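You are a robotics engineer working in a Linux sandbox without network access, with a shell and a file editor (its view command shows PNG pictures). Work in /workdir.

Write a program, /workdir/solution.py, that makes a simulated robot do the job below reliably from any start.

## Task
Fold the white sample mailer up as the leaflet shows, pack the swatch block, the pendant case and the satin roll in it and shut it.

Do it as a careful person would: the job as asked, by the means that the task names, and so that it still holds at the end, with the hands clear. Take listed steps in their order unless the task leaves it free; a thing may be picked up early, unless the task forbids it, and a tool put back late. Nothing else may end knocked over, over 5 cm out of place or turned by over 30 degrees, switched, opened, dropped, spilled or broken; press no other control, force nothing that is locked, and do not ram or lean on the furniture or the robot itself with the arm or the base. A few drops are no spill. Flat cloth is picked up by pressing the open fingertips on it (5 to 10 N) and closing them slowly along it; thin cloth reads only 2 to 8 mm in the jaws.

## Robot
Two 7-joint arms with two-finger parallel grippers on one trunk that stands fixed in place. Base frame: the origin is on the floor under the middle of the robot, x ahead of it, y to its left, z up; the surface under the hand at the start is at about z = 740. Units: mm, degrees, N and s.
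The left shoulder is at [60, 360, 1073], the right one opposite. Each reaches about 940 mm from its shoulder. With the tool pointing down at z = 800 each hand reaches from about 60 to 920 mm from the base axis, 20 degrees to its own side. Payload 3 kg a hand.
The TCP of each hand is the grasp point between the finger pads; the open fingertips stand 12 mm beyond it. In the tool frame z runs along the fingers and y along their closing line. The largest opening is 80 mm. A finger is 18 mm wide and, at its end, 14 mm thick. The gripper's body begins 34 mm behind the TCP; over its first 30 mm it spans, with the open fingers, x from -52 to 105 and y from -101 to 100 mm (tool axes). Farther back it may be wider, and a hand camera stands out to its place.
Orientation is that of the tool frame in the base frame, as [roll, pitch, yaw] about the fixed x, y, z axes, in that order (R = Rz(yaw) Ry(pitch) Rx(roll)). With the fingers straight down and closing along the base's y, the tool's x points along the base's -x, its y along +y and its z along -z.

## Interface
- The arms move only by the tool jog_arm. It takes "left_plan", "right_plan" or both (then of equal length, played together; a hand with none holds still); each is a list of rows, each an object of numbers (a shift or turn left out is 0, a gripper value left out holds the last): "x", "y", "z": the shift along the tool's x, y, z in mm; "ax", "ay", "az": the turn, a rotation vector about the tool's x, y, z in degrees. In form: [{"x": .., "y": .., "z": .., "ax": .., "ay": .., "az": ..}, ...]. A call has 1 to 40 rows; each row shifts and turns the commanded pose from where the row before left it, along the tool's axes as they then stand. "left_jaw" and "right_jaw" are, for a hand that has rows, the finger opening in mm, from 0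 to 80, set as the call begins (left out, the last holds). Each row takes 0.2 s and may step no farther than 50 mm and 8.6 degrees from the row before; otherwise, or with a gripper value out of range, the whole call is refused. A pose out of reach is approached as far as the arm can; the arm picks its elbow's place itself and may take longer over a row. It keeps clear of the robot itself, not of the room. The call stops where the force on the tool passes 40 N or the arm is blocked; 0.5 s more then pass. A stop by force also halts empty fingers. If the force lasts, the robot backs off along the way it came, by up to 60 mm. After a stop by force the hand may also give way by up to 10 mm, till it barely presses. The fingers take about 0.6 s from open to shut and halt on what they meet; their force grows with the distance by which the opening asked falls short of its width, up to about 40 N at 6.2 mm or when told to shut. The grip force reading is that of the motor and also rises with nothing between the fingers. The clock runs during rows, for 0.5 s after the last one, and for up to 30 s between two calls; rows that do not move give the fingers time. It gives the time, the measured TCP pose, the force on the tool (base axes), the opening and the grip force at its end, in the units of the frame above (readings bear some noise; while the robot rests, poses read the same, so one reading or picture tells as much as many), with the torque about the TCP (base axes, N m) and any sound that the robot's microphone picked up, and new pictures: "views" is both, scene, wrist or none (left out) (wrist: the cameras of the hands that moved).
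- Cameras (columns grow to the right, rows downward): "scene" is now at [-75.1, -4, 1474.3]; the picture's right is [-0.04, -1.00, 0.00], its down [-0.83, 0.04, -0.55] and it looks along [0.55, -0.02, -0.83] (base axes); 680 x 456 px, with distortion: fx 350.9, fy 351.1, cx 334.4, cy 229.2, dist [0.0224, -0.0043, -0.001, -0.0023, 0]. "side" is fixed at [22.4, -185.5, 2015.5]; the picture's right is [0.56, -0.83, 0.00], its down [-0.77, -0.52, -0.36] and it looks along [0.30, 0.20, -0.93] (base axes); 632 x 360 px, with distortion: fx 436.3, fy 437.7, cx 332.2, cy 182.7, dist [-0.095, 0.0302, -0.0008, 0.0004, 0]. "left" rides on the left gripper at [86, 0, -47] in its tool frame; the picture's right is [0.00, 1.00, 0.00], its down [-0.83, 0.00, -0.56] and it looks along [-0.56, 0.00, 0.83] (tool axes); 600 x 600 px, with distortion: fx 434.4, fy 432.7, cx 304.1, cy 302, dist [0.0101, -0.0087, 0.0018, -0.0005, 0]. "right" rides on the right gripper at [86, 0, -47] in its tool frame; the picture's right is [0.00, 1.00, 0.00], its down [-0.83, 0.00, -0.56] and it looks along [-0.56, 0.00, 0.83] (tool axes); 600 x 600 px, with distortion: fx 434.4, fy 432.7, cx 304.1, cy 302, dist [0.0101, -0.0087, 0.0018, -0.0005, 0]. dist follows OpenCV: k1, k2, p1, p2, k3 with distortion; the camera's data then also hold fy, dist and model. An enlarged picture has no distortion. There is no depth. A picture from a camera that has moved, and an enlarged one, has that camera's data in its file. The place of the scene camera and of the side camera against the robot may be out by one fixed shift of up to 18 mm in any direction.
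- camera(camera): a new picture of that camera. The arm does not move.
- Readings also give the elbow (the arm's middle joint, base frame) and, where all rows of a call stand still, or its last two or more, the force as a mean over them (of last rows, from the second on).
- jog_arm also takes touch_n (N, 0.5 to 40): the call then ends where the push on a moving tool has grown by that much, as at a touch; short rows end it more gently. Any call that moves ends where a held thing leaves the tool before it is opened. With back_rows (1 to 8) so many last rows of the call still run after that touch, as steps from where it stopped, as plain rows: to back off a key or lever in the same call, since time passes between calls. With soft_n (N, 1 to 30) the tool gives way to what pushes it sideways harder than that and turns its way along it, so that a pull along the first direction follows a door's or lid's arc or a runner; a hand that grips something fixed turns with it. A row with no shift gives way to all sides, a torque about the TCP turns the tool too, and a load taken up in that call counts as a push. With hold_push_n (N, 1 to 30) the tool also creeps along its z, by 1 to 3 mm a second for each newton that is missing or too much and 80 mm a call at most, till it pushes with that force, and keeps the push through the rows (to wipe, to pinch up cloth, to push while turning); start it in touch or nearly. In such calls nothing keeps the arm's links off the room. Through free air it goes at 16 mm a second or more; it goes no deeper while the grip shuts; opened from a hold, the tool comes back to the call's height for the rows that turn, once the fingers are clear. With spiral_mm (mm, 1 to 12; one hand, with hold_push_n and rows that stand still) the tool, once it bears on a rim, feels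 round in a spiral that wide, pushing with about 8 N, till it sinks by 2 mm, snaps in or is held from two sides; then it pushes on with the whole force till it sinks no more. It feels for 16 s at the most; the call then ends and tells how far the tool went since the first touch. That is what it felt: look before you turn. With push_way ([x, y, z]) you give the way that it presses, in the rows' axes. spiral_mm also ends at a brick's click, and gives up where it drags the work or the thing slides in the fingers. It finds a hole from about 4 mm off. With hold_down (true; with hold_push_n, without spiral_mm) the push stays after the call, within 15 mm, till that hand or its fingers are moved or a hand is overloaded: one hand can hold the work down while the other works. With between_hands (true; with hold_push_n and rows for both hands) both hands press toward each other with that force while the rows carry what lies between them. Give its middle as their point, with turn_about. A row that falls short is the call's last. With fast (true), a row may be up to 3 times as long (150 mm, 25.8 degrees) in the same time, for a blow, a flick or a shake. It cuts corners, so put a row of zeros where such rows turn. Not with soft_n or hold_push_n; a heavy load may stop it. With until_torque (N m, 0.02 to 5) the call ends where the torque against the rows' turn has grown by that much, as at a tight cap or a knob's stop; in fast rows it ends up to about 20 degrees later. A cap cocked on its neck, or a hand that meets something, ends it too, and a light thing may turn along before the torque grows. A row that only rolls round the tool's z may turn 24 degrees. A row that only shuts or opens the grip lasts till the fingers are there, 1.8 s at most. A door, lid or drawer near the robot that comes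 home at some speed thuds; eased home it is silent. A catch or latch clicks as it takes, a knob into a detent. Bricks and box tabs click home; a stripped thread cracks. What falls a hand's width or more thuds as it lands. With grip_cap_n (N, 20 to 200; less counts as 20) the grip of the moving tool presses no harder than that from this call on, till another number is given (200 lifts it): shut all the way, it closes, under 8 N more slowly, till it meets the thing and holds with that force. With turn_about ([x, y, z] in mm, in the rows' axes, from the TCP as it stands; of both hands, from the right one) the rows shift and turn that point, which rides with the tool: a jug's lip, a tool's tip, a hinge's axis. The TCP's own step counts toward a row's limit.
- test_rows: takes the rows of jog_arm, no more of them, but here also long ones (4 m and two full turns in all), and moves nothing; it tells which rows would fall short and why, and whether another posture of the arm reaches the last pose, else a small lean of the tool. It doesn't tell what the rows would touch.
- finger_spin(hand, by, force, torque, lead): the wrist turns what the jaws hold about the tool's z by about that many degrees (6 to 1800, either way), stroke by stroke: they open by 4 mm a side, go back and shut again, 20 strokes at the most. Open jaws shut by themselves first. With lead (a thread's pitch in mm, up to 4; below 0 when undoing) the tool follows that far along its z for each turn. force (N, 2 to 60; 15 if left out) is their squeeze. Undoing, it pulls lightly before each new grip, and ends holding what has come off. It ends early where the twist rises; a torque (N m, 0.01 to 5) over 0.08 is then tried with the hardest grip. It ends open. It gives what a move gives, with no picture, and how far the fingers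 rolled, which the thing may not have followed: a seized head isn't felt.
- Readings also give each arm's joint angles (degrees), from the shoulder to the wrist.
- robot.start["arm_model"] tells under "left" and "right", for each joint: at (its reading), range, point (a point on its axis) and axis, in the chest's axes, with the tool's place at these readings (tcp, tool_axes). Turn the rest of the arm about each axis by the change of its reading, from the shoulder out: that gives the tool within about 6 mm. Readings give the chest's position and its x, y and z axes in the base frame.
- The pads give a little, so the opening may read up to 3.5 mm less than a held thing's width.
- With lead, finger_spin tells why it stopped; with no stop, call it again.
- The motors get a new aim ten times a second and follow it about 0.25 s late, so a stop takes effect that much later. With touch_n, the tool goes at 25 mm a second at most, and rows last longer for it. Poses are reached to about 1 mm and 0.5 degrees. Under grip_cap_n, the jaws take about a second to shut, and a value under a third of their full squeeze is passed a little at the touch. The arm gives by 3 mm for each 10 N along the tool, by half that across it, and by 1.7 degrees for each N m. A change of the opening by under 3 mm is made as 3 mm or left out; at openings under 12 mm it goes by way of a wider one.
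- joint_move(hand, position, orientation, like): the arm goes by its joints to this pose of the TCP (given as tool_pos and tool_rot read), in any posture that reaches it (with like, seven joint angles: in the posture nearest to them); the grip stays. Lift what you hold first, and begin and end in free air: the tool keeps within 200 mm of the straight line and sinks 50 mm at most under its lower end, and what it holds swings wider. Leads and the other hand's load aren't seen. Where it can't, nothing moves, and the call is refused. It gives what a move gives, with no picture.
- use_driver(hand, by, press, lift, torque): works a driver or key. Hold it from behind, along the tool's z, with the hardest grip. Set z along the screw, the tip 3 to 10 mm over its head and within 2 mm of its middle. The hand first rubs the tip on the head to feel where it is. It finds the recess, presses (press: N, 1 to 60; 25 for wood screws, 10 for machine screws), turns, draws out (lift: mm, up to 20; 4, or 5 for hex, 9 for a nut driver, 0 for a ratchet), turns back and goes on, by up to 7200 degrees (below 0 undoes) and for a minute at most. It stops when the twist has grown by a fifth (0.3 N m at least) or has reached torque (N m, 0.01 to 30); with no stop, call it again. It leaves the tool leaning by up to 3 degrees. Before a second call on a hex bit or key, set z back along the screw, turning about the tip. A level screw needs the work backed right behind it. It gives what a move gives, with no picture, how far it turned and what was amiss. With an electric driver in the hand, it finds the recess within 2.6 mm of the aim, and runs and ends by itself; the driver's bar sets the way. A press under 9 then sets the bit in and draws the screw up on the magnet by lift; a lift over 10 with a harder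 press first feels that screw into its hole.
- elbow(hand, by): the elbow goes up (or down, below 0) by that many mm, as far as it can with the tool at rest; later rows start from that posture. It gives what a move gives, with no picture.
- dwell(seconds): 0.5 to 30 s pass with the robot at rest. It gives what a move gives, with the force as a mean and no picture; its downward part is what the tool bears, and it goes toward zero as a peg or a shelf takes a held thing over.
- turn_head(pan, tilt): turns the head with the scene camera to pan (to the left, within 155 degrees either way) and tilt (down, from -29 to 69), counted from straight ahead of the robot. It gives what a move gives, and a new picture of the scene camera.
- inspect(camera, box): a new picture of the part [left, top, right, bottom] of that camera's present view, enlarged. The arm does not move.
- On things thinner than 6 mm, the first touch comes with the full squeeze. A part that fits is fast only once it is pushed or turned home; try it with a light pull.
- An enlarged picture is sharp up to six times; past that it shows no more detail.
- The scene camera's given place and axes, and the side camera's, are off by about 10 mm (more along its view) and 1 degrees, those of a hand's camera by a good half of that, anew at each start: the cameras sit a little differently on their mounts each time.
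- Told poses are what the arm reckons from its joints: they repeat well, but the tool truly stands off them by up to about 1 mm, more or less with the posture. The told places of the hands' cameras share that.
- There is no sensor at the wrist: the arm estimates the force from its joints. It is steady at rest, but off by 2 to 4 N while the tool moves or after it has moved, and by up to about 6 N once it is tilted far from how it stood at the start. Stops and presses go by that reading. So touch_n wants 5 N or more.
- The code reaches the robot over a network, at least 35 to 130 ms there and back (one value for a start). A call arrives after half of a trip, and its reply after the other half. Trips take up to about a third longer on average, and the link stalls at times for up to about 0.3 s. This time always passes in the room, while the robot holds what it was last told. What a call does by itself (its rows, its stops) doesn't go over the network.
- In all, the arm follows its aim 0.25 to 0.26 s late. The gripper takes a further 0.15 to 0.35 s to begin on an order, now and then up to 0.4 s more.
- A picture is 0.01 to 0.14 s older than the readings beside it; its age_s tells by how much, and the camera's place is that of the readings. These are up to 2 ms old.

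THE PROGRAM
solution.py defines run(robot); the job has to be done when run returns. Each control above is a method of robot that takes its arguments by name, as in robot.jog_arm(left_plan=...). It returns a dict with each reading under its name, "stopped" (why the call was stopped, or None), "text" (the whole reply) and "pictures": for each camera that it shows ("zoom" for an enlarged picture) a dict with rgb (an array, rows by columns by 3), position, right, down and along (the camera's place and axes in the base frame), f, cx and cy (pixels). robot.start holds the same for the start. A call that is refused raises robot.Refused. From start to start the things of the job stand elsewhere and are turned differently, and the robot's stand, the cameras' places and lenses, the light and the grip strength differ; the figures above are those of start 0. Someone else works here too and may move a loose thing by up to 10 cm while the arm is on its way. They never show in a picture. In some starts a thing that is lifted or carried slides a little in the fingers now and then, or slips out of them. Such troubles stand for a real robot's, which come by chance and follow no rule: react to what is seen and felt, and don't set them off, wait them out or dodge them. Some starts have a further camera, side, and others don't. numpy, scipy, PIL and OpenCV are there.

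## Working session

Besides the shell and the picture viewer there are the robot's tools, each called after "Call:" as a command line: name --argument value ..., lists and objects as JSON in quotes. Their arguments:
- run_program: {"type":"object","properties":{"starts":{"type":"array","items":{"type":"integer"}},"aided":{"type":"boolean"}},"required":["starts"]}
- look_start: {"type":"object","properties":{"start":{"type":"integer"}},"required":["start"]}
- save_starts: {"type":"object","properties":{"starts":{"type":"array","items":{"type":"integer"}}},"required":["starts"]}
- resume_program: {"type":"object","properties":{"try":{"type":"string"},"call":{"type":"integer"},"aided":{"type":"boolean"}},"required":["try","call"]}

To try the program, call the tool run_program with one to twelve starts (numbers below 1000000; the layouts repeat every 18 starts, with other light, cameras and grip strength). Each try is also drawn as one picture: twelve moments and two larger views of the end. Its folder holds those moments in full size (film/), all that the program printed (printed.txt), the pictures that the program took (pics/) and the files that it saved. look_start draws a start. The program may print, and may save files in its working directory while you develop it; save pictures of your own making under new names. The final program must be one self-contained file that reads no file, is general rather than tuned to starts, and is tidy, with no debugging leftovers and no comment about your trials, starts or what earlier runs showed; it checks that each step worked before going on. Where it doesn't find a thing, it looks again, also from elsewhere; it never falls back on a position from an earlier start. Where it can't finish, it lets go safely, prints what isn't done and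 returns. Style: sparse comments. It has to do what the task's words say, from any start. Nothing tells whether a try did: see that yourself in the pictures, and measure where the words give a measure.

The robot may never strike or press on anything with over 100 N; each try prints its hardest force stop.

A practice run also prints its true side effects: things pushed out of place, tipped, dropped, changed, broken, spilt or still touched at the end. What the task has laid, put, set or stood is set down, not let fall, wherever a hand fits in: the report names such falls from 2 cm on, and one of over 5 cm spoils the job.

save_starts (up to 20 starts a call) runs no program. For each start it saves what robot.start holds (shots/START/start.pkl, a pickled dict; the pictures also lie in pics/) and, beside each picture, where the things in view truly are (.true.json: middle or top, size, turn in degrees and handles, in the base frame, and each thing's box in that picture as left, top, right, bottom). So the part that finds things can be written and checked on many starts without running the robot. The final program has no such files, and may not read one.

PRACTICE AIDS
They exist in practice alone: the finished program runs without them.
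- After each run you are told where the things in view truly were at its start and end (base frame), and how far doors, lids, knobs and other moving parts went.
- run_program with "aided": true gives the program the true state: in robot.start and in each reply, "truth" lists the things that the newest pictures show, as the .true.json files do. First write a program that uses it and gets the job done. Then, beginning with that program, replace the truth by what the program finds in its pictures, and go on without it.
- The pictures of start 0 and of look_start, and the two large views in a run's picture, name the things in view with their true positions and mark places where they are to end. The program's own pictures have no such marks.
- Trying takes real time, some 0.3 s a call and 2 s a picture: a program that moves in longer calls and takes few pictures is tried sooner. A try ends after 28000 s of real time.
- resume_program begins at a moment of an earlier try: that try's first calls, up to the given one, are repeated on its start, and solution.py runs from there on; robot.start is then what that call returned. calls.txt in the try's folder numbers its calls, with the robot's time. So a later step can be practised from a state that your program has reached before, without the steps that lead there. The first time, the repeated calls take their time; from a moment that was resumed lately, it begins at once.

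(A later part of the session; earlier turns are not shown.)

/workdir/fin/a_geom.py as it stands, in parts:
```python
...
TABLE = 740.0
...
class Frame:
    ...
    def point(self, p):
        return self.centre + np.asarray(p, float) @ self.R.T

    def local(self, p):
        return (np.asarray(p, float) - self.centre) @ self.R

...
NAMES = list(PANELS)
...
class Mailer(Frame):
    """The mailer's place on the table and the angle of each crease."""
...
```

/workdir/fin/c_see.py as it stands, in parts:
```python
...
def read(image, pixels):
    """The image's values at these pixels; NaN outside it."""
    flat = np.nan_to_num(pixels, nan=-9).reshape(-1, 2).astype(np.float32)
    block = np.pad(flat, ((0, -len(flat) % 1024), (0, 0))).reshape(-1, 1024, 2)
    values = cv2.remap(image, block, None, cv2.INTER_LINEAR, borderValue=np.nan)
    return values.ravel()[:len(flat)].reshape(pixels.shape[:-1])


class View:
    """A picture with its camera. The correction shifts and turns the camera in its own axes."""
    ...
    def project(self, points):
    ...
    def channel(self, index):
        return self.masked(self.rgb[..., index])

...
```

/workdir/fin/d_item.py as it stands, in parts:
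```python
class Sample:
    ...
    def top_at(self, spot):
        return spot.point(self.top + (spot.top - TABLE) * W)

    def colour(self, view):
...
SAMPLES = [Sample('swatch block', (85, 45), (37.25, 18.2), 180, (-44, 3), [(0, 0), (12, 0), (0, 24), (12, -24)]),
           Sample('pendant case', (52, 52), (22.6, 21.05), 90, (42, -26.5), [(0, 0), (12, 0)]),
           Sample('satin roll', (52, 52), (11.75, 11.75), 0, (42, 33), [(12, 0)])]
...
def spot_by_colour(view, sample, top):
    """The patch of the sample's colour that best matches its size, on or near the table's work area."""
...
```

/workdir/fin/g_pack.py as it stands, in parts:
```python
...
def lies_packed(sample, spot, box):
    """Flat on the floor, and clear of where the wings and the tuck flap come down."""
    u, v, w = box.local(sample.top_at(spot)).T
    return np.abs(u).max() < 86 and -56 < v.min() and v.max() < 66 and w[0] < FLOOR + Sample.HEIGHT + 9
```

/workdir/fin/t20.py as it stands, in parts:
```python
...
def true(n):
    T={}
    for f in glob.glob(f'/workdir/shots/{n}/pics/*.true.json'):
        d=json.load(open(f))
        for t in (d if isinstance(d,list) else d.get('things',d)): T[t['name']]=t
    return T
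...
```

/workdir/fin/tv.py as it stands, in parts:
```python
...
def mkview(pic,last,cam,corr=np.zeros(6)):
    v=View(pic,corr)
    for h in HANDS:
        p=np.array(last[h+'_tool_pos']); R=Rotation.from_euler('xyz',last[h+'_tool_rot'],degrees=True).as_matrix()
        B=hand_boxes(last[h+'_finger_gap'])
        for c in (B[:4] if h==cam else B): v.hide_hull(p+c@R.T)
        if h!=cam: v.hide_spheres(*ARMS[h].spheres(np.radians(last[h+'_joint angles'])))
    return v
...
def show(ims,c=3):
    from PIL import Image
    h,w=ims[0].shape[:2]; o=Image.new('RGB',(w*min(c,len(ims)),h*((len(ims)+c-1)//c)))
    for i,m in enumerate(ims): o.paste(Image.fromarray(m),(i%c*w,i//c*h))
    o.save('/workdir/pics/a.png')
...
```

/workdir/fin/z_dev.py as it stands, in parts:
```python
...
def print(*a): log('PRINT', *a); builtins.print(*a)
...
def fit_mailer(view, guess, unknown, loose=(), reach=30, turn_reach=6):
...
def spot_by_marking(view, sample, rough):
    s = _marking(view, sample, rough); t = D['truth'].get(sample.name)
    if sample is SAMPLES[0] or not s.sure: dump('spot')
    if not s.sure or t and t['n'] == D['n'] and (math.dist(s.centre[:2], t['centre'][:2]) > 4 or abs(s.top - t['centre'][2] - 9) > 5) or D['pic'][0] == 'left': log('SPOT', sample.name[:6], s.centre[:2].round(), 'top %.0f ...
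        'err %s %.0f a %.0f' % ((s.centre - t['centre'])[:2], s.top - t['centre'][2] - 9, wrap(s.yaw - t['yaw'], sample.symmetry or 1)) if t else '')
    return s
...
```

View /tmp/a.png

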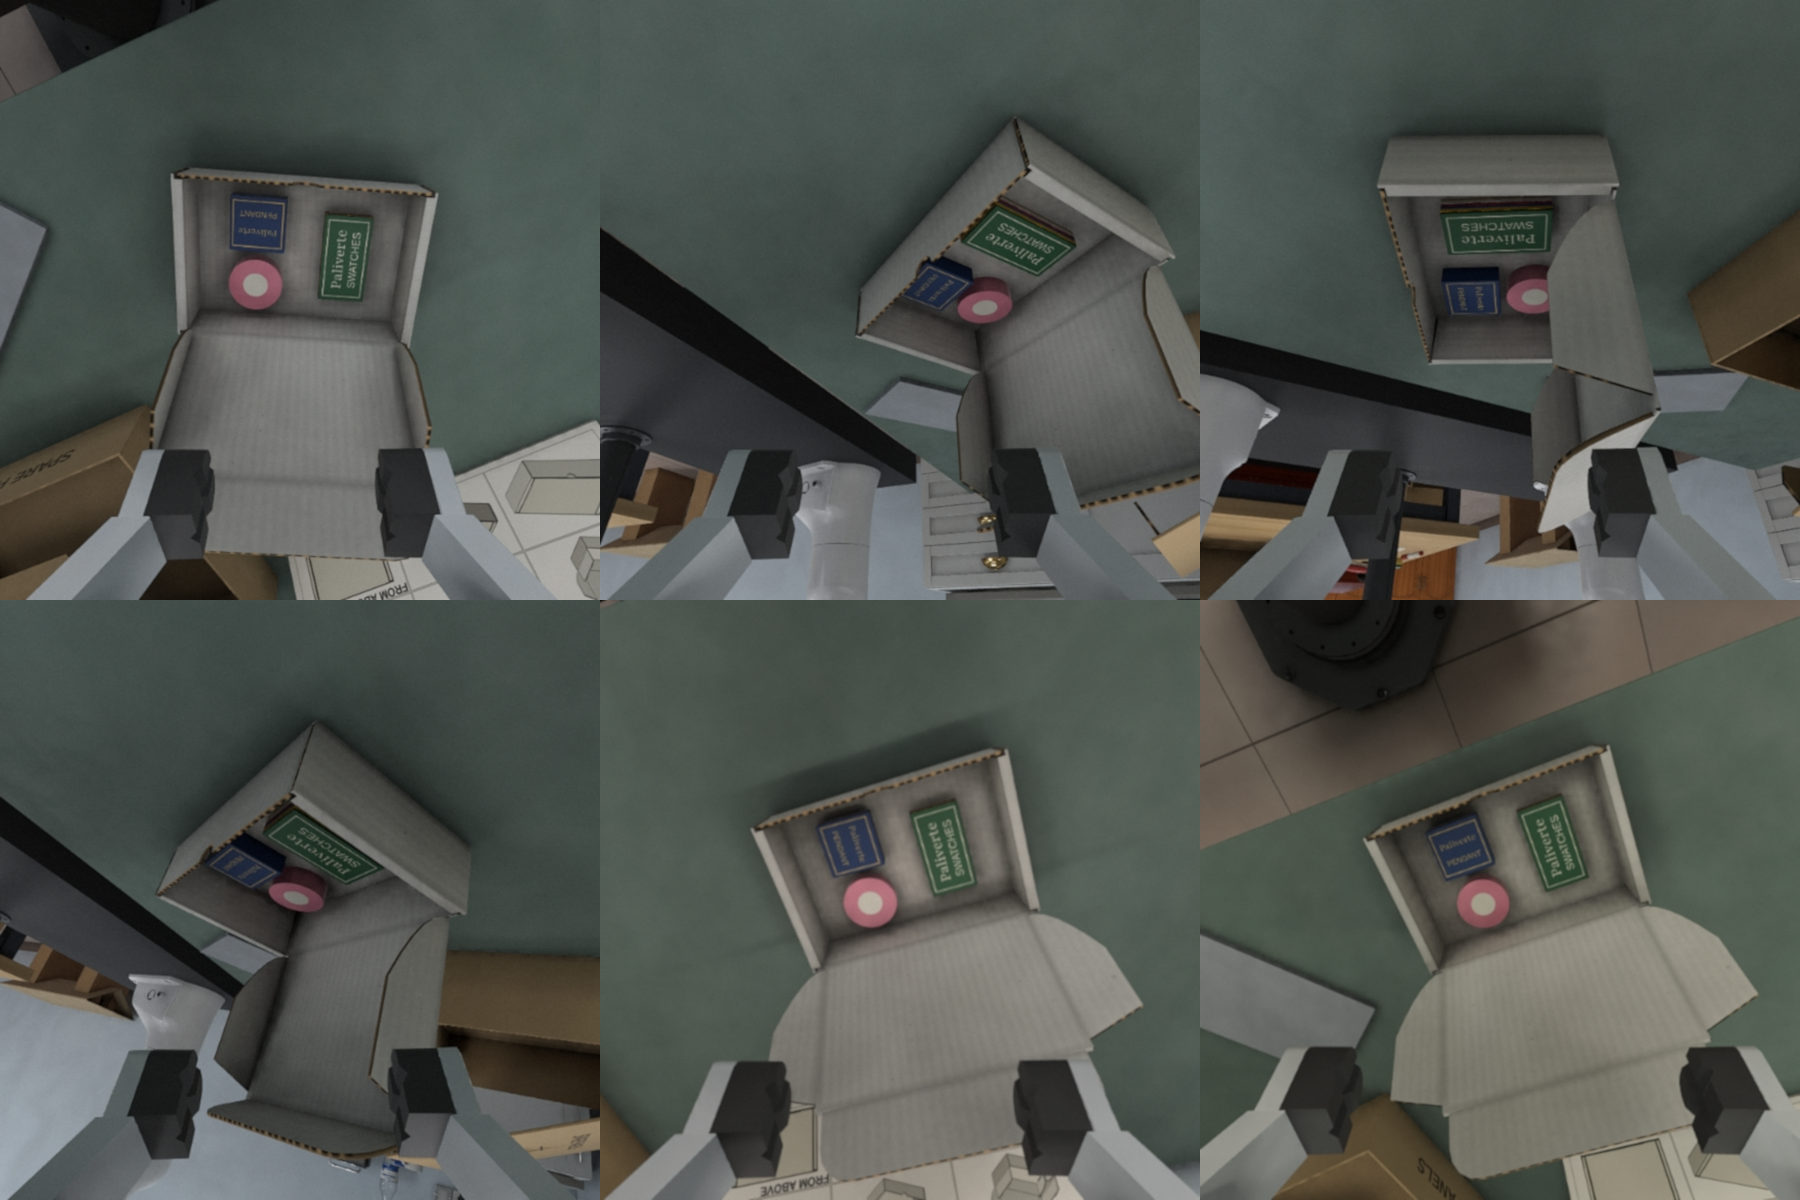

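```bash
cd /workdir/fin; cat tv.py; cat > t21.py <<'E'
import glob,json,sys
src=''.join(open(f).read() for f in sorted(glob.glob('/workdir/fin/[a-h]_*.py'))); exec(src)
from PIL import Image
np.set_printoptions(precision=2,suppress=True)
def load(f):
    j=json.load(open(f[:-4]+'.json')); j['rgb']=np.array(Image.open(f).convert('RGB')); return j
SH={n:89 for n in NAMES if n not in ('base','lid','tuck','left wing','right wing')}
for f,c,y in (('131_start19/pics/500_left.png',(460,243),-90),('131_start22/pics/523_left.png',(502,200),-90)):
    p=load('/workdir/runs/'+f); print({k:v for k,v in p.items() if k!='rgb'})
    v=View(p); b,q=fit_mailer(v,Mailer(c,y,SH|{'lid':-18}),{'lid':(-45,10)},['tuck']); print(b.centre,b.yaw,q)
    for s in SAMPLES:
        r=spot_by_colour(v,s,TABLE+24)
        if r is None: print(s.name,'none'); continue
        m=spot_by_marking(v,s,r); t=b.local(s.top_at(m)); print(s.name,b.local(r.centre),r.yaw,b.local(m.centre),m.yaw,m.top,m.sure,t.min(0),t.max(0),lies_packed(s,m,b))
E
python3 t21.py
```

```text
import pickle,glob,sys,time,os
for f in ('a_geom','b_arm','c_see','d_item'): exec(open(f'/workdir/fin/{f}.py').read())
np.set_printoptions(precision=2,suppress=True,linewidth=200)
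S0=pickle.load(open('/workdir/shots/0/start.pkl','rb'))
ARMS={h:Arm(h,S0['arm_model'][h],S0['chest position'],S0['chest axes']) for h in HANDS}
TN={'front':'front wall','back':'back wall','lid':'lid','tuck':'tuck flap'}
for s in HANDS: TN.update({s+' front ear':s+' front ear',s+' back ear':s+' back ear',s+' wing':s+' lid wing',s+' outer':s+' outer wall',s+' roof':s+' wall top',s+' inner':s+' inner wall'})
def mkview(pic,last,cam,corr=np.zeros(6)):
    v=View(pic,corr)
    for h in HANDS:
        p=np.array(last[h+'_tool_pos']); R=Rotation.from_euler('xyz',last[h+'_tool_rot'],degrees=True).as_matrix()
        B=hand_boxes(last[h+'_finger_gap'])
        for c in (B[:4] if h==cam else B): v.hide_hull(p+c@R.T)
        if h!=cam: v.hide_spheres(*ARMS[h].spheres(np.radians(last[h+'_joint angles'])))
    return v
def load(f,corr=None):
    d=pickle.load(open(f,'rb')); d['view']=mkview(d['pic'],d['last'],d['hand'],corr[d['hand']] if corr else np.zeros(6))
    m=d['truth']['m']; d['true']=Mailer(m['centre'],m['yaw'],{k:d['truth']['m '+n]['now'] for k,n in TN.items() if 'm '+n in d['truth']})
    d['fresh']=[k for k,n in TN.items() if 'm '+n in d['truth'] and d['truth']['m '+n]['time']>=d['last']['time']-.5]
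    return d
def draw(v,m,z=1):
    im=v.rgb.copy(); im[v.hidden>0]*=.6; im=cv2.resize(im,None,fx=z,fy=z,interpolation=cv2.INTER_CUBIC).clip(0,255).astype(np.uint8)
    _,_,P,O,_=visible_edges(v,m); f,n,s=find_edges(v,v.channel(0),P,O,2)
    for p,k in zip(v.project(P),s):
        if np.isfinite(k): cv2.circle(im,tuple(int(x) for x in (p+.5)*z*8-4),10,(0,255,0) if k>.5 else (255,160,0) if k>0 else (255,0,0),-1,cv2.LINE_AA,3)
    return im
def show(ims,c=3):
    from PIL import Image
    h,w=ims[0].shape[:2]; o=Image.new('RGB',(w*min(c,len(ims)),h*((len(ims)+c-1)//c)))
    for i,m in enumerate(ims): o.paste(Image.fromarray(m),(i%c*w,i//c*h))
    o.save('/workdir/pics/a.png')
def cal(run,verbose=True):
    D=[load(f) for f in sorted(glob.glob(run+'/*_cal.pkl'))]; T=D[0]['true']; t=time.time()
    m=T.moved(T.centre+(12,-9,0),T.yaw+3)
    m,sc=fit_mailer(D[0]['view'],m,{})
    e0=np.r_[T.local(m.centre)[:2],m.yaw-T.yaw]
    m,corr=calibrate([(d['hand'],d['view']) for d in D],m)
    if verbose: print(run[-12:],'%.2f'%sc,e0,np.r_[T.local(m.centre)[:2],m.yaw-T.yaw],corr['left'],corr['right'],[('%.2f'%(lambda g,n:g/n)(*support(d['view'],m))) for d in D],'%.1fs'%(time.time()-t))
    return m,corr,D
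def ld(f):
    d=pickle.load(open(f,'rb')); c=d['state']['corr'].get(d['hand']); d['view']=mkview(d['pic'],d['last'],d['hand'],np.array(c) if c else np.zeros(6))
    m=d['truth'].get('m'); d['true']=m and Mailer(m['centre'],m['yaw'],(d['guess'][2] if 'guess' in d else {})|{k:d['truth']['m '+n]['now'] for k,n in TN.items() if 'm '+n in d['truth'] and d['truth']['m '+n]['n']>=int(f.split('/')[-1][:3])-3})
    return d
{'position': [353.6, 273.5, 1156.7], 'right': [0.2823, 0.9593, 0.0029], 'down': [0.8887, -0.2626, 0.3758], 'along': [0.3613, -0.1035, -0.9266], 'f': 434.4, 'cx': 304.1, 'cy': 302.0, 'fy': 432.7, 'dist': [0.0101, -0.0087, 0.0018, -0.0005, 0], 'model': 'radial', 'age_s': 0.027}
[464.76 239.99 740.  ] -89.8349378450845 0.5448668434657289
swatch block [-39.62   1.94   0.  ] 179.69066619873047 [-40.18   2.14   0.  ] 180.17516347242633 765.9151166063319 True [-62.69 -40.37  25.92] [-17.67  44.64  25.92] True
pendant case none
satin roll [42.19 31.57  0.  ] 163.25692749023438 [42.14 31.93  0.  ] 163.19470017268168 767.1751492211067 True [16.15  6.03 27.18] [68.14 57.83 27.18] True
{'position': [396.3, 238.1, 1156.3], 'right': [0.3387, 0.9408, -0.0011], 'down': [0.8711, -0.3132, 0.3784], 'along': [0.3557, -0.1292, -0.9256], 'f': 434.4, 'cx': 304.1, 'cy': 302.0, 'fy': 432.7, 'dist': [0.0101, -0.0087, 0.0018, -0.0005, 0], 'model': 'radial', 'age_s': 0.112}
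[508.79 202.98 740.  ] -89.45219954397044 0.6551501820892465
swatch block [-42.66   0.16   0.  ] 0.8507799506187439 [-42.73   1.81   0.  ] 0.9016070677850534 760.4977804478802 True [-65.47 -40.81  20.5 ] [-19.99  44.43  20.5 ] True
pendant case none
satin roll [39.81 31.76  0.  ] 116.04862403869629 [40.15 32.57  0.  ] 116.07234545120734 764.2132627969689 True [14.16  6.65 24.21] [66.14 58.49 24.21] True
```

```bash
cd /workdir/fin; cat >> t21.py <<'E'
ims=[]
for f,c,y in (('131_start19/pics/500_left.png',(460,243),-90),('131_start22/pics/523_left.png',(502,200),-90),('131_start20/pics/493_left.png',0,0)):
    v=View(load('/workdir/runs/'+f))
    r,g,b=np.moveaxis(np.log(cv2.GaussianBlur(v.rgb,(0,0),1)+6),-1,0)
    row=[np.clip(v.rgb*1.5,0,255)]+[np.repeat(np.clip(x*400+60,0,255)[...,None],3,2) for x in (b-r,b-g)]+[np.repeat(SAMPLES[1].colour(v)[...,None]*255.,3,2)]
    ims.append(np.hstack([x[130:400,130:430] for x in row]))
    print([np.round([(b-r)[yy,xx],(b-g)[yy,xx],*v.rgb[yy,xx]],2) for xx,yy in ((255,245),(240,230),(100,100),(330,400))])
Image.fromarray(np.vstack(ims).astype(np.uint8)).save('/tmp/a.png')
E
python3 t21.py | tail -3; ls /workdir/shots | wc -l; ls /workdir/shots | tr '\n' ' '; ls /workdir/shots/0 /workdir/shots/0/pics; du -sh /workdir/runs
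```

```text
[array([ 0.16,  0.12, 65.79, 69.18, 78.7 ], dtype=float32), array([ 0.44,  0.3 , 44.37, 52.46, 73.31], dtype=float32), array([ 0.02, -0.1 , 74.37, 84.35, 75.5 ], dtype=float32), array([ -0.08,  -0.06, 127.45, 124.29, 117.31], dtype=float32)]
[array([ 0.12,  0.07, 60.67, 63.72, 68.2 ], dtype=float32), array([ 0.13,  0.09, 51.28, 53.46, 59.22], dtype=float32), array([-0.19, -0.11, 61.44, 56.56, 49.91], dtype=float32), array([ -0.12,  -0.1 , 131.56, 128.29, 115.18], dtype=float32)]
[array([ 0.19,  0.14, 59.88, 63.05, 72.71], dtype=float32), array([ 0.18,  0.12, 68.89, 72.53, 78.79], dtype=float32), array([ 0.11, -0.05, 64.53, 76.57, 72.74], dtype=float32), array([ -0.02,  -0.03, 129.47, 130.2 , 126.81], dtype=float32)]
18
0 1 10 11 12 13 14 15 16 17 2 3 4 5 6 7 8 9 /workdir/shots/0:
pics
start.pkl

/workdir/shots/0/pics:
000_left.json
000_left.png
000_left.true.json
000_right.json
000_right.png
000_right.true.json
000_scene.json
000_scene.png
000_scene.true.json
000_side.json
000_side.png
000_side.true.json
3.6G	/workdir/runs
```

View /tmp/a.png

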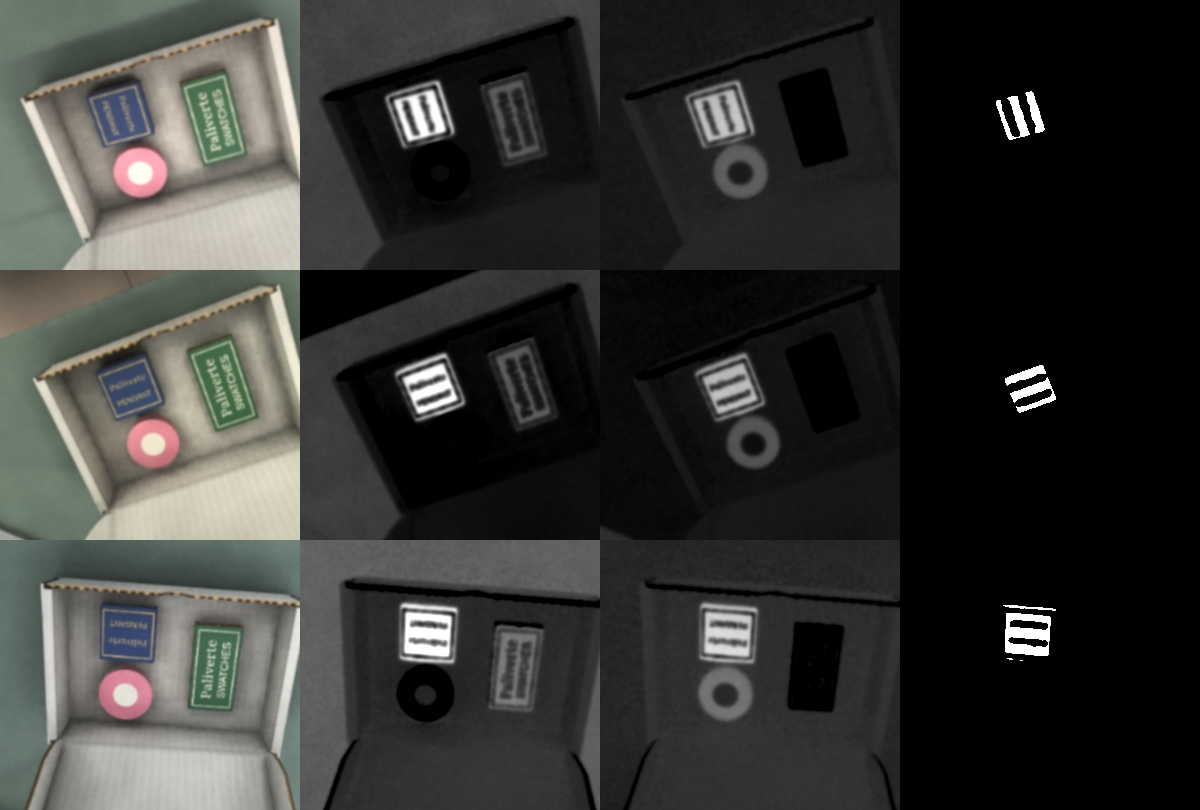

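Call:
save_starts --starts '[1000,1001,1002,1003,1004,1005,1006,1007,1008,1009,1010,1011,1012,1013,1014,1015,1016,1017,1018,1019]'

```text
shots/1000: start.pkl, pics/000_scene.true.json, pics/000_right.true.json, pics/000_left.true.json, pics/000_side.true.json
shots/1001: start.pkl, pics/000_scene.true.json, pics/000_right.true.json, pics/000_left.true.json, pics/000_side.true.json
shots/1002: start.pkl, pics/000_scene.true.json, pics/000_right.true.json, pics/000_left.true.json, pics/000_side.true.json
shots/1003: start.pkl, pics/000_scene.true.json, pics/000_right.true.json, pics/000_left.true.json, pics/000_side.true.json
shots/1004: start.pkl, pics/000_scene.true.json, pics/000_right.true.json, pics/000_left.true.json, pics/000_side.true.json
shots/1005: start.pkl, pics/000_scene.true.json, pics/000_right.true.json, pics/000_left.true.json, pics/000_side.true.json
shots/1006: start.pkl, pics/000_scene.true.json, pics/000_right.true.json, pics/000_left.true.json, pics/000_side.true.json
shots/1007: start.pkl, pics/000_scene.true.json, pics/000_right.true.json, pics/000_left.true.json, pics/000_side.true.json
shots/1008: start.pkl, pics/000_scene.true.json, pics/000_right.true.json, pics/000_left.true.json, pics/000_side.true.json
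shots/1009: start.pkl, pics/000_scene.true.json, pics/000_right.true.json, pics/000_left.true.json, pics/000_side.true.json
shots/1010: start.pkl, pics/000_scene.true.json, pics/000_right.true.json, pics/000_left.true.json, pics/000_side.true.json
shots/1011: start.pkl, pics/000_scene.true.json, pics/000_right.true.json, pics/000_left.true.json, pics/000_side.true.json
shots/1012: start.pkl, pics/000_scene.true.json, pics/000_right.true.json, pics/000_left.true.json, pics/000_side.true.json
shots/1013: start.pkl, pics/000_scene.true.json, pics/000_right.true.json, pics/000_left.true.json, pics/000_side.true.json
shots/1014: start.pkl, pics/000_scene.true.json, pics/000_right.true.json, pics/000_left.true.json, pics/000_side.true.json
shots/1015: start.pkl, pics/000_scene.true.json, pics/000_right.true.json, pics/000_left.true.json, pics/000_side.true.json
shots/1016: start.pkl, pics/000_scene.true.json, pics/000_right.true.json, pics/000_left.true.json, pics/000_side.true.json
shots/1017: start.pkl, pics/000_scene.true.json, pics/000_right.true.json, pics/000_left.true.json, pics/000_side.true.json
shots/1018: start.pkl, pics/000_scene.true.json, pics/000_right.true.json, pics/000_left.true.json, pics/000_side.true.json
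shots/1019: start.pkl, pics/000_scene.true.json, pics/000_right.true.json, pics/000_left.true.json, pics/000_side.true.json
```

Call:
save_starts --starts '[1020,1021,1022,1023,1024,1025,1026,1027,1028,1029,1030,1031,1032,1033,1034,1035,1036,1037,1038,1039]'

```text
shots/1020: start.pkl, pics/000_scene.true.json, pics/000_right.true.json, pics/000_left.true.json, pics/000_side.true.json
shots/1021: start.pkl, pics/000_scene.true.json, pics/000_right.true.json, pics/000_left.true.json, pics/000_side.true.json
shots/1022: start.pkl, pics/000_scene.true.json, pics/000_right.true.json, pics/000_left.true.json, pics/000_side.true.json
shots/1023: start.pkl, pics/000_scene.true.json, pics/000_right.true.json, pics/000_left.true.json, pics/000_side.true.json
shots/1024: start.pkl, pics/000_scene.true.json, pics/000_right.true.json, pics/000_left.true.json, pics/000_side.true.json
shots/1025: start.pkl, pics/000_scene.true.json, pics/000_right.true.json, pics/000_left.true.json, pics/000_side.true.json
shots/1026: start.pkl, pics/000_scene.true.json, pics/000_right.true.json, pics/000_left.true.json, pics/000_side.true.json
shots/1027: start.pkl, pics/000_scene.true.json, pics/000_right.true.json, pics/000_left.true.json, pics/000_side.true.json
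shots/1028: start.pkl, pics/000_scene.true.json, pics/000_right.true.json, pics/000_left.true.json, pics/000_side.true.json
shots/1029: start.pkl, pics/000_scene.true.json, pics/000_right.true.json, pics/000_left.true.json, pics/000_side.true.json
shots/1030: start.pkl, pics/000_scene.true.json, pics/000_right.true.json, pics/000_left.true.json, pics/000_side.true.json
shots/1031: start.pkl, pics/000_scene.true.json, pics/000_right.true.json, pics/000_left.true.json, pics/000_side.true.json
shots/1032: start.pkl, pics/000_scene.true.json, pics/000_right.true.json, pics/000_left.true.json, pics/000_side.true.json
shots/1033: start.pkl, pics/000_scene.true.json, pics/000_right.true.json, pics/000_left.true.json, pics/000_side.true.json
shots/1034: start.pkl, pics/000_scene.true.json, pics/000_right.true.json, pics/000_left.true.json, pics/000_side.true.json
shots/1035: start.pkl, pics/000_scene.true.json, pics/000_right.true.json, pics/000_left.true.json, pics/000_side.true.json
shots/1036: start.pkl, pics/000_scene.true.json, pics/000_right.true.json, pics/000_left.true.json, pics/000_side.true.json
shots/1037: start.pkl, pics/000_scene.true.json, pics/000_right.true.json, pics/000_left.true.json, pics/000_side.true.json
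shots/1038: start.pkl, pics/000_scene.true.json, pics/000_right.true.json, pics/000_left.true.json, pics/000_side.true.json
shots/1039: start.pkl, pics/000_scene.true.json, pics/000_right.true.json, pics/000_left.true.json, pics/000_side.true.json
```

Call:
save_starts --starts '[1040,1041,1042,1043,1044,1045,1046,1047,1048,1049,1050,1051,1052,1053,1054,1055,1056,1057,1058,1059]'

```text
shots/1040: start.pkl, pics/000_scene.true.json, pics/000_right.true.json, pics/000_left.true.json, pics/000_side.true.json
shots/1041: start.pkl, pics/000_scene.true.json, pics/000_right.true.json, pics/000_left.true.json, pics/000_side.true.json
shots/1042: start.pkl, pics/000_scene.true.json, pics/000_right.true.json, pics/000_left.true.json, pics/000_side.true.json
shots/1043: start.pkl, pics/000_scene.true.json, pics/000_right.true.json, pics/000_left.true.json, pics/000_side.true.json
shots/1044: start.pkl, pics/000_scene.true.json, pics/000_right.true.json, pics/000_left.true.json, pics/000_side.true.json
shots/1045: start.pkl, pics/000_scene.true.json, pics/000_right.true.json, pics/000_left.true.json, pics/000_side.true.json
shots/1046: start.pkl, pics/000_scene.true.json, pics/000_right.true.json, pics/000_left.true.json, pics/000_side.true.json
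shots/1047: start.pkl, pics/000_scene.true.json, pics/000_right.true.json, pics/000_left.true.json, pics/000_side.true.json
shots/1048: start.pkl, pics/000_scene.true.json, pics/000_right.true.json, pics/000_left.true.json, pics/000_side.true.json
shots/1049: start.pkl, pics/000_scene.true.json, pics/000_right.true.json, pics/000_left.true.json, pics/000_side.true.json
shots/1050: start.pkl, pics/000_scene.true.json, pics/000_right.true.json, pics/000_left.true.json, pics/000_side.true.json
shots/1051: start.pkl, pics/000_scene.true.json, pics/000_right.true.json, pics/000_left.true.json, pics/000_side.true.json
shots/1052: start.pkl, pics/000_scene.true.json, pics/000_right.true.json, pics/000_left.true.json, pics/000_side.true.json
shots/1053: start.pkl, pics/000_scene.true.json, pics/000_right.true.json, pics/000_left.true.json, pics/000_side.true.json
shots/1054: start.pkl, pics/000_scene.true.json, pics/000_right.true.json, pics/000_left.true.json, pics/000_side.true.json
shots/1055: start.pkl, pics/000_scene.true.json, pics/000_right.true.json, pics/000_left.true.json, pics/000_side.true.json
shots/1056: start.pkl, pics/000_scene.true.json, pics/000_right.true.json, pics/000_left.true.json, pics/000_side.true.json
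shots/1057: start.pkl, pics/000_scene.true.json, pics/000_right.true.json, pics/000_left.true.json, pics/000_side.true.json
shots/1058: start.pkl, pics/000_scene.true.json, pics/000_right.true.json, pics/000_left.true.json, pics/000_side.true.json
shots/1059: start.pkl, pics/000_scene.true.json, pics/000_right.true.json, pics/000_left.true.json, pics/000_side.true.json
```

Call:
save_starts --starts '[1060,1061,1062,1063,1064,1065,1066,1067,1068,1069,1070,1071,1072,1073,1074,1075,1076,1077,1078,1079]'

```text
shots/1060: start.pkl, pics/000_scene.true.json, pics/000_right.true.json, pics/000_left.true.json, pics/000_side.true.json
shots/1061: start.pkl, pics/000_scene.true.json, pics/000_right.true.json, pics/000_left.true.json, pics/000_side.true.json
shots/1062: start.pkl, pics/000_scene.true.json, pics/000_right.true.json, pics/000_left.true.json, pics/000_side.true.json
shots/1063: start.pkl, pics/000_scene.true.json, pics/000_right.true.json, pics/000_left.true.json, pics/000_side.true.json
shots/1064: start.pkl, pics/000_scene.true.json, pics/000_right.true.json, pics/000_left.true.json, pics/000_side.true.json
shots/1065: start.pkl, pics/000_scene.true.json, pics/000_right.true.json, pics/000_left.true.json, pics/000_side.true.json
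shots/1066: start.pkl, pics/000_scene.true.json, pics/000_right.true.json, pics/000_left.true.json, pics/000_side.true.json
shots/1067: start.pkl, pics/000_scene.true.json, pics/000_right.true.json, pics/000_left.true.json, pics/000_side.true.json
shots/1068: start.pkl, pics/000_scene.true.json, pics/000_right.true.json, pics/000_left.true.json, pics/000_side.true.json
shots/1069: start.pkl, pics/000_scene.true.json, pics/000_right.true.json, pics/000_left.true.json, pics/000_side.true.json
shots/1070: start.pkl, pics/000_scene.true.json, pics/000_right.true.json, pics/000_left.true.json, pics/000_side.true.json
shots/1071: start.pkl, pics/000_scene.true.json, pics/000_right.true.json, pics/000_left.true.json, pics/000_side.true.json
shots/1072: start.pkl, pics/000_scene.true.json, pics/000_right.true.json, pics/000_left.true.json, pics/000_side.true.json
shots/1073: start.pkl, pics/000_scene.true.json, pics/000_right.true.json, pics/000_left.true.json, pics/000_side.true.json
shots/1074: start.pkl, pics/000_scene.true.json, pics/000_right.true.json, pics/000_left.true.json, pics/000_side.true.json
shots/1075: start.pkl, pics/000_scene.true.json, pics/000_right.true.json, pics/000_left.true.json, pics/000_side.true.json
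shots/1076: start.pkl, pics/000_scene.true.json, pics/000_right.true.json, pics/000_left.true.json, pics/000_side.true.json
shots/1077: start.pkl, pics/000_scene.true.json, pics/000_right.true.json, pics/000_left.true.json, pics/000_side.true.json
shots/1078: start.pkl, pics/000_scene.true.json, pics/000_right.true.json, pics/000_left.true.json, pics/000_side.true.json
shots/1079: start.pkl, pics/000_scene.true.json, pics/000_right.true.json, pics/000_left.true.json, pics/000_side.true.json
```

```bash
cd /workdir/fin; cat > t22.py <<'E'
exec(open('tv.py').read())
import json
from PIL import Image
rows=[];ims=[]
for n in sorted(map(int,os.listdir('/workdir/shots'))):
    S=pickle.load(open(f'/workdir/shots/{n}/start.pkl','rb'))
    T={t['name']:t for c in ('scene','left','right') for t in json.load(open(f'/workdir/shots/{n}/pics/000_{c}.true.json'))} if n>=0 else 0
    m=T['white sample mailer']; M=Mailer(m['centre'],m['yaw'])
    for cam in ('scene','left','right'):
        v=mkview(S['pictures'][cam],S,cam)
        px=v.project(M.point([(u,w,3) for u in range(-90,91,15) for w in range(-60,241,30)]))
        wh=np.array([read(v.channel(k),px) for k in range(3)]); ok=np.isfinite(wh[0]).sum()
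        if ok>20:
            w=np.nanmedian(wh,1); rows.append((n,cam,w[1],np.log(w[0]/w[1]),np.log(w[2]/w[1]),S['pictures'][cam]['f']))
    if n>=1000: ims.append(cv2.resize(S['pictures']['scene']['rgb'][20:300,130:560],(215,140),interpolation=cv2.INTER_AREA))
for cam in ('scene','left','right'):
    A=np.array([r[2:] for r in rows if r[1]==cam]); B=np.array([r[2:] for r in rows if r[1]==cam and r[0]<18]); print(cam,len(A),A.min(0),A.max(0),A.std(0),'first18',B.min(0),B.max(0))
show(ims,8)
E
python3 t22.py
```

```text
Traceback (most recent call last):
  File "/workdir/fin/t22.py", line 7, in <module>
    T={t['name']:t for c in ('scene','left','right') for t in json.load(open(f'/workdir/shots/{n}/pics/000_{c}.true.json'))} if n>=0 else 0
       ~^^^^^^^^
TypeError: string indices must be integers, not 'str'
```

View /workdir/pics/a.png

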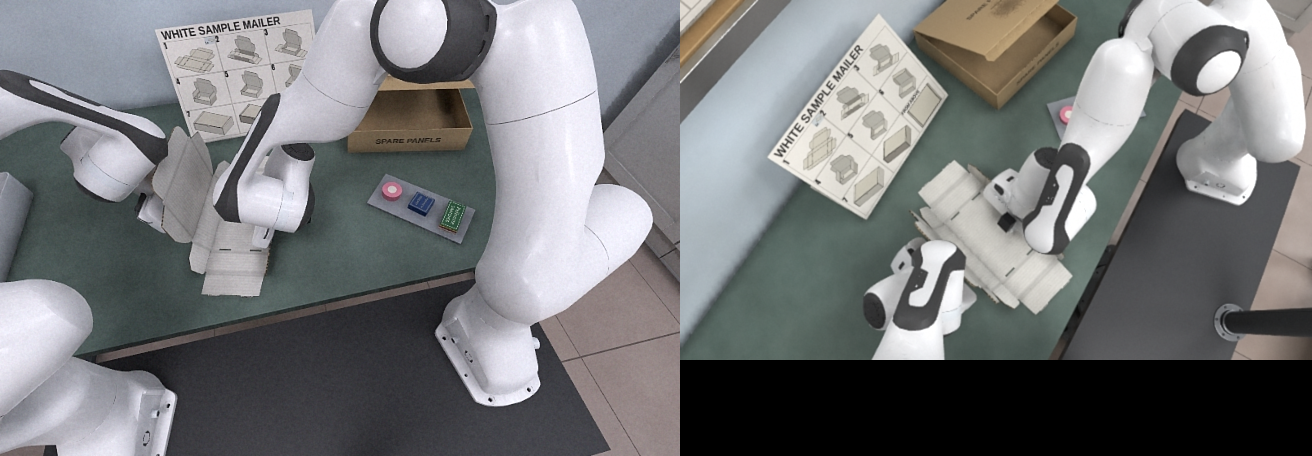

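```bash
cd /workdir/fin; head -c 500 /workdir/shots/1000/pics/000_scene.true.json; echo; python3 - <<'E'
import json
j=json.load(open('/workdir/shots/1000/pics/000_scene.true.json')); print(j.keys())
k=[k for k in j if isinstance(j[k],list)][0]
s=open('t22.py').read().replace(".true.json'))}",".true.json'))['%s']}"%k); open('t22.py','w').write(s)
E
python3 t22.py
```

```text
{"time_s": 0.0, "things": [{"name": "white sample mailer", "centre": [397.0, 76.0, 741.0], "size": [216.0, 143.0, 3.0], "yaw": -79.0, "tilt": 0, "foot_top_z": [740.0, 743.0], "box": [223, 196, 315, 262]}, {"name": "swatch block", "centre": [347.0, -269.0, 758.0], "size": [85.0, 45.0, 18.0], "yaw": 23.0, "tilt": 0, "foot_top_z": [749.0, 767.0], "box": [380, 204, 414, 236]}, {"name": "white sample mailer inside", "top": [401.0, 77.0, 743.0], "size": [172.0, 116.0], "yaw": -79.0}, {"name": "pendant
dict_keys(['time_s', 'things'])
scene 98 [130.53  -0.05  -0.14 256.4 ] [249.02   0.09   0.06 357.7 ] [23.26  0.03  0.04 27.  ] first18 [141.48  -0.05  -0.06 261.5 ] [228.25   0.04   0.03 350.9 ]
left 92 [114.35  -0.06  -0.12 434.4 ] [208.42   0.09   0.06 434.4 ] [20.29  0.03  0.03  0.  ] first18 [114.35  -0.03  -0.07 434.4 ] [188.47   0.05   0.01 434.4 ]Traceback (most recent call last):
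  File "/workdir/fin/t22.py", line 17, in <module>
    A=np.array([r[2:] for r in rows if r[1]==cam]); B=np.array([r[2:] for r in rows if r[1]==cam and r[0]<18]); print(cam,len(A),A.min(0),A.max(0),A.std(0),'first18',B.min(0),B.max(0))
                                                                                                                                                                      ~~~~~^^^
    return umr_minimum(a, axis, None, out, keepdims, initial, where)
ValueError: zero-size array to reduction operation minimum which has no identity
```

```bash
cd /workdir/fin; sed -i "s/^for cam in ('scene','left','right'):/for cam in ('scene','left'):/" t22.py; python3 t22.py
```

```text
scene 98 [130.53  -0.05  -0.14 256.4 ] [249.02   0.09   0.06 357.7 ] [23.26  0.03  0.04 27.  ] first18 [141.48  -0.05  -0.06 261.5 ] [228.25   0.04   0.03 350.9 ]
left 92 [114.35  -0.06  -0.12 434.4 ] [208.42   0.09   0.06 434.4 ] [20.29  0.03  0.03  0.  ] first18 [114.35  -0.03  -0.07 434.4 ] [188.47   0.05   0.01 434.4 ]
```

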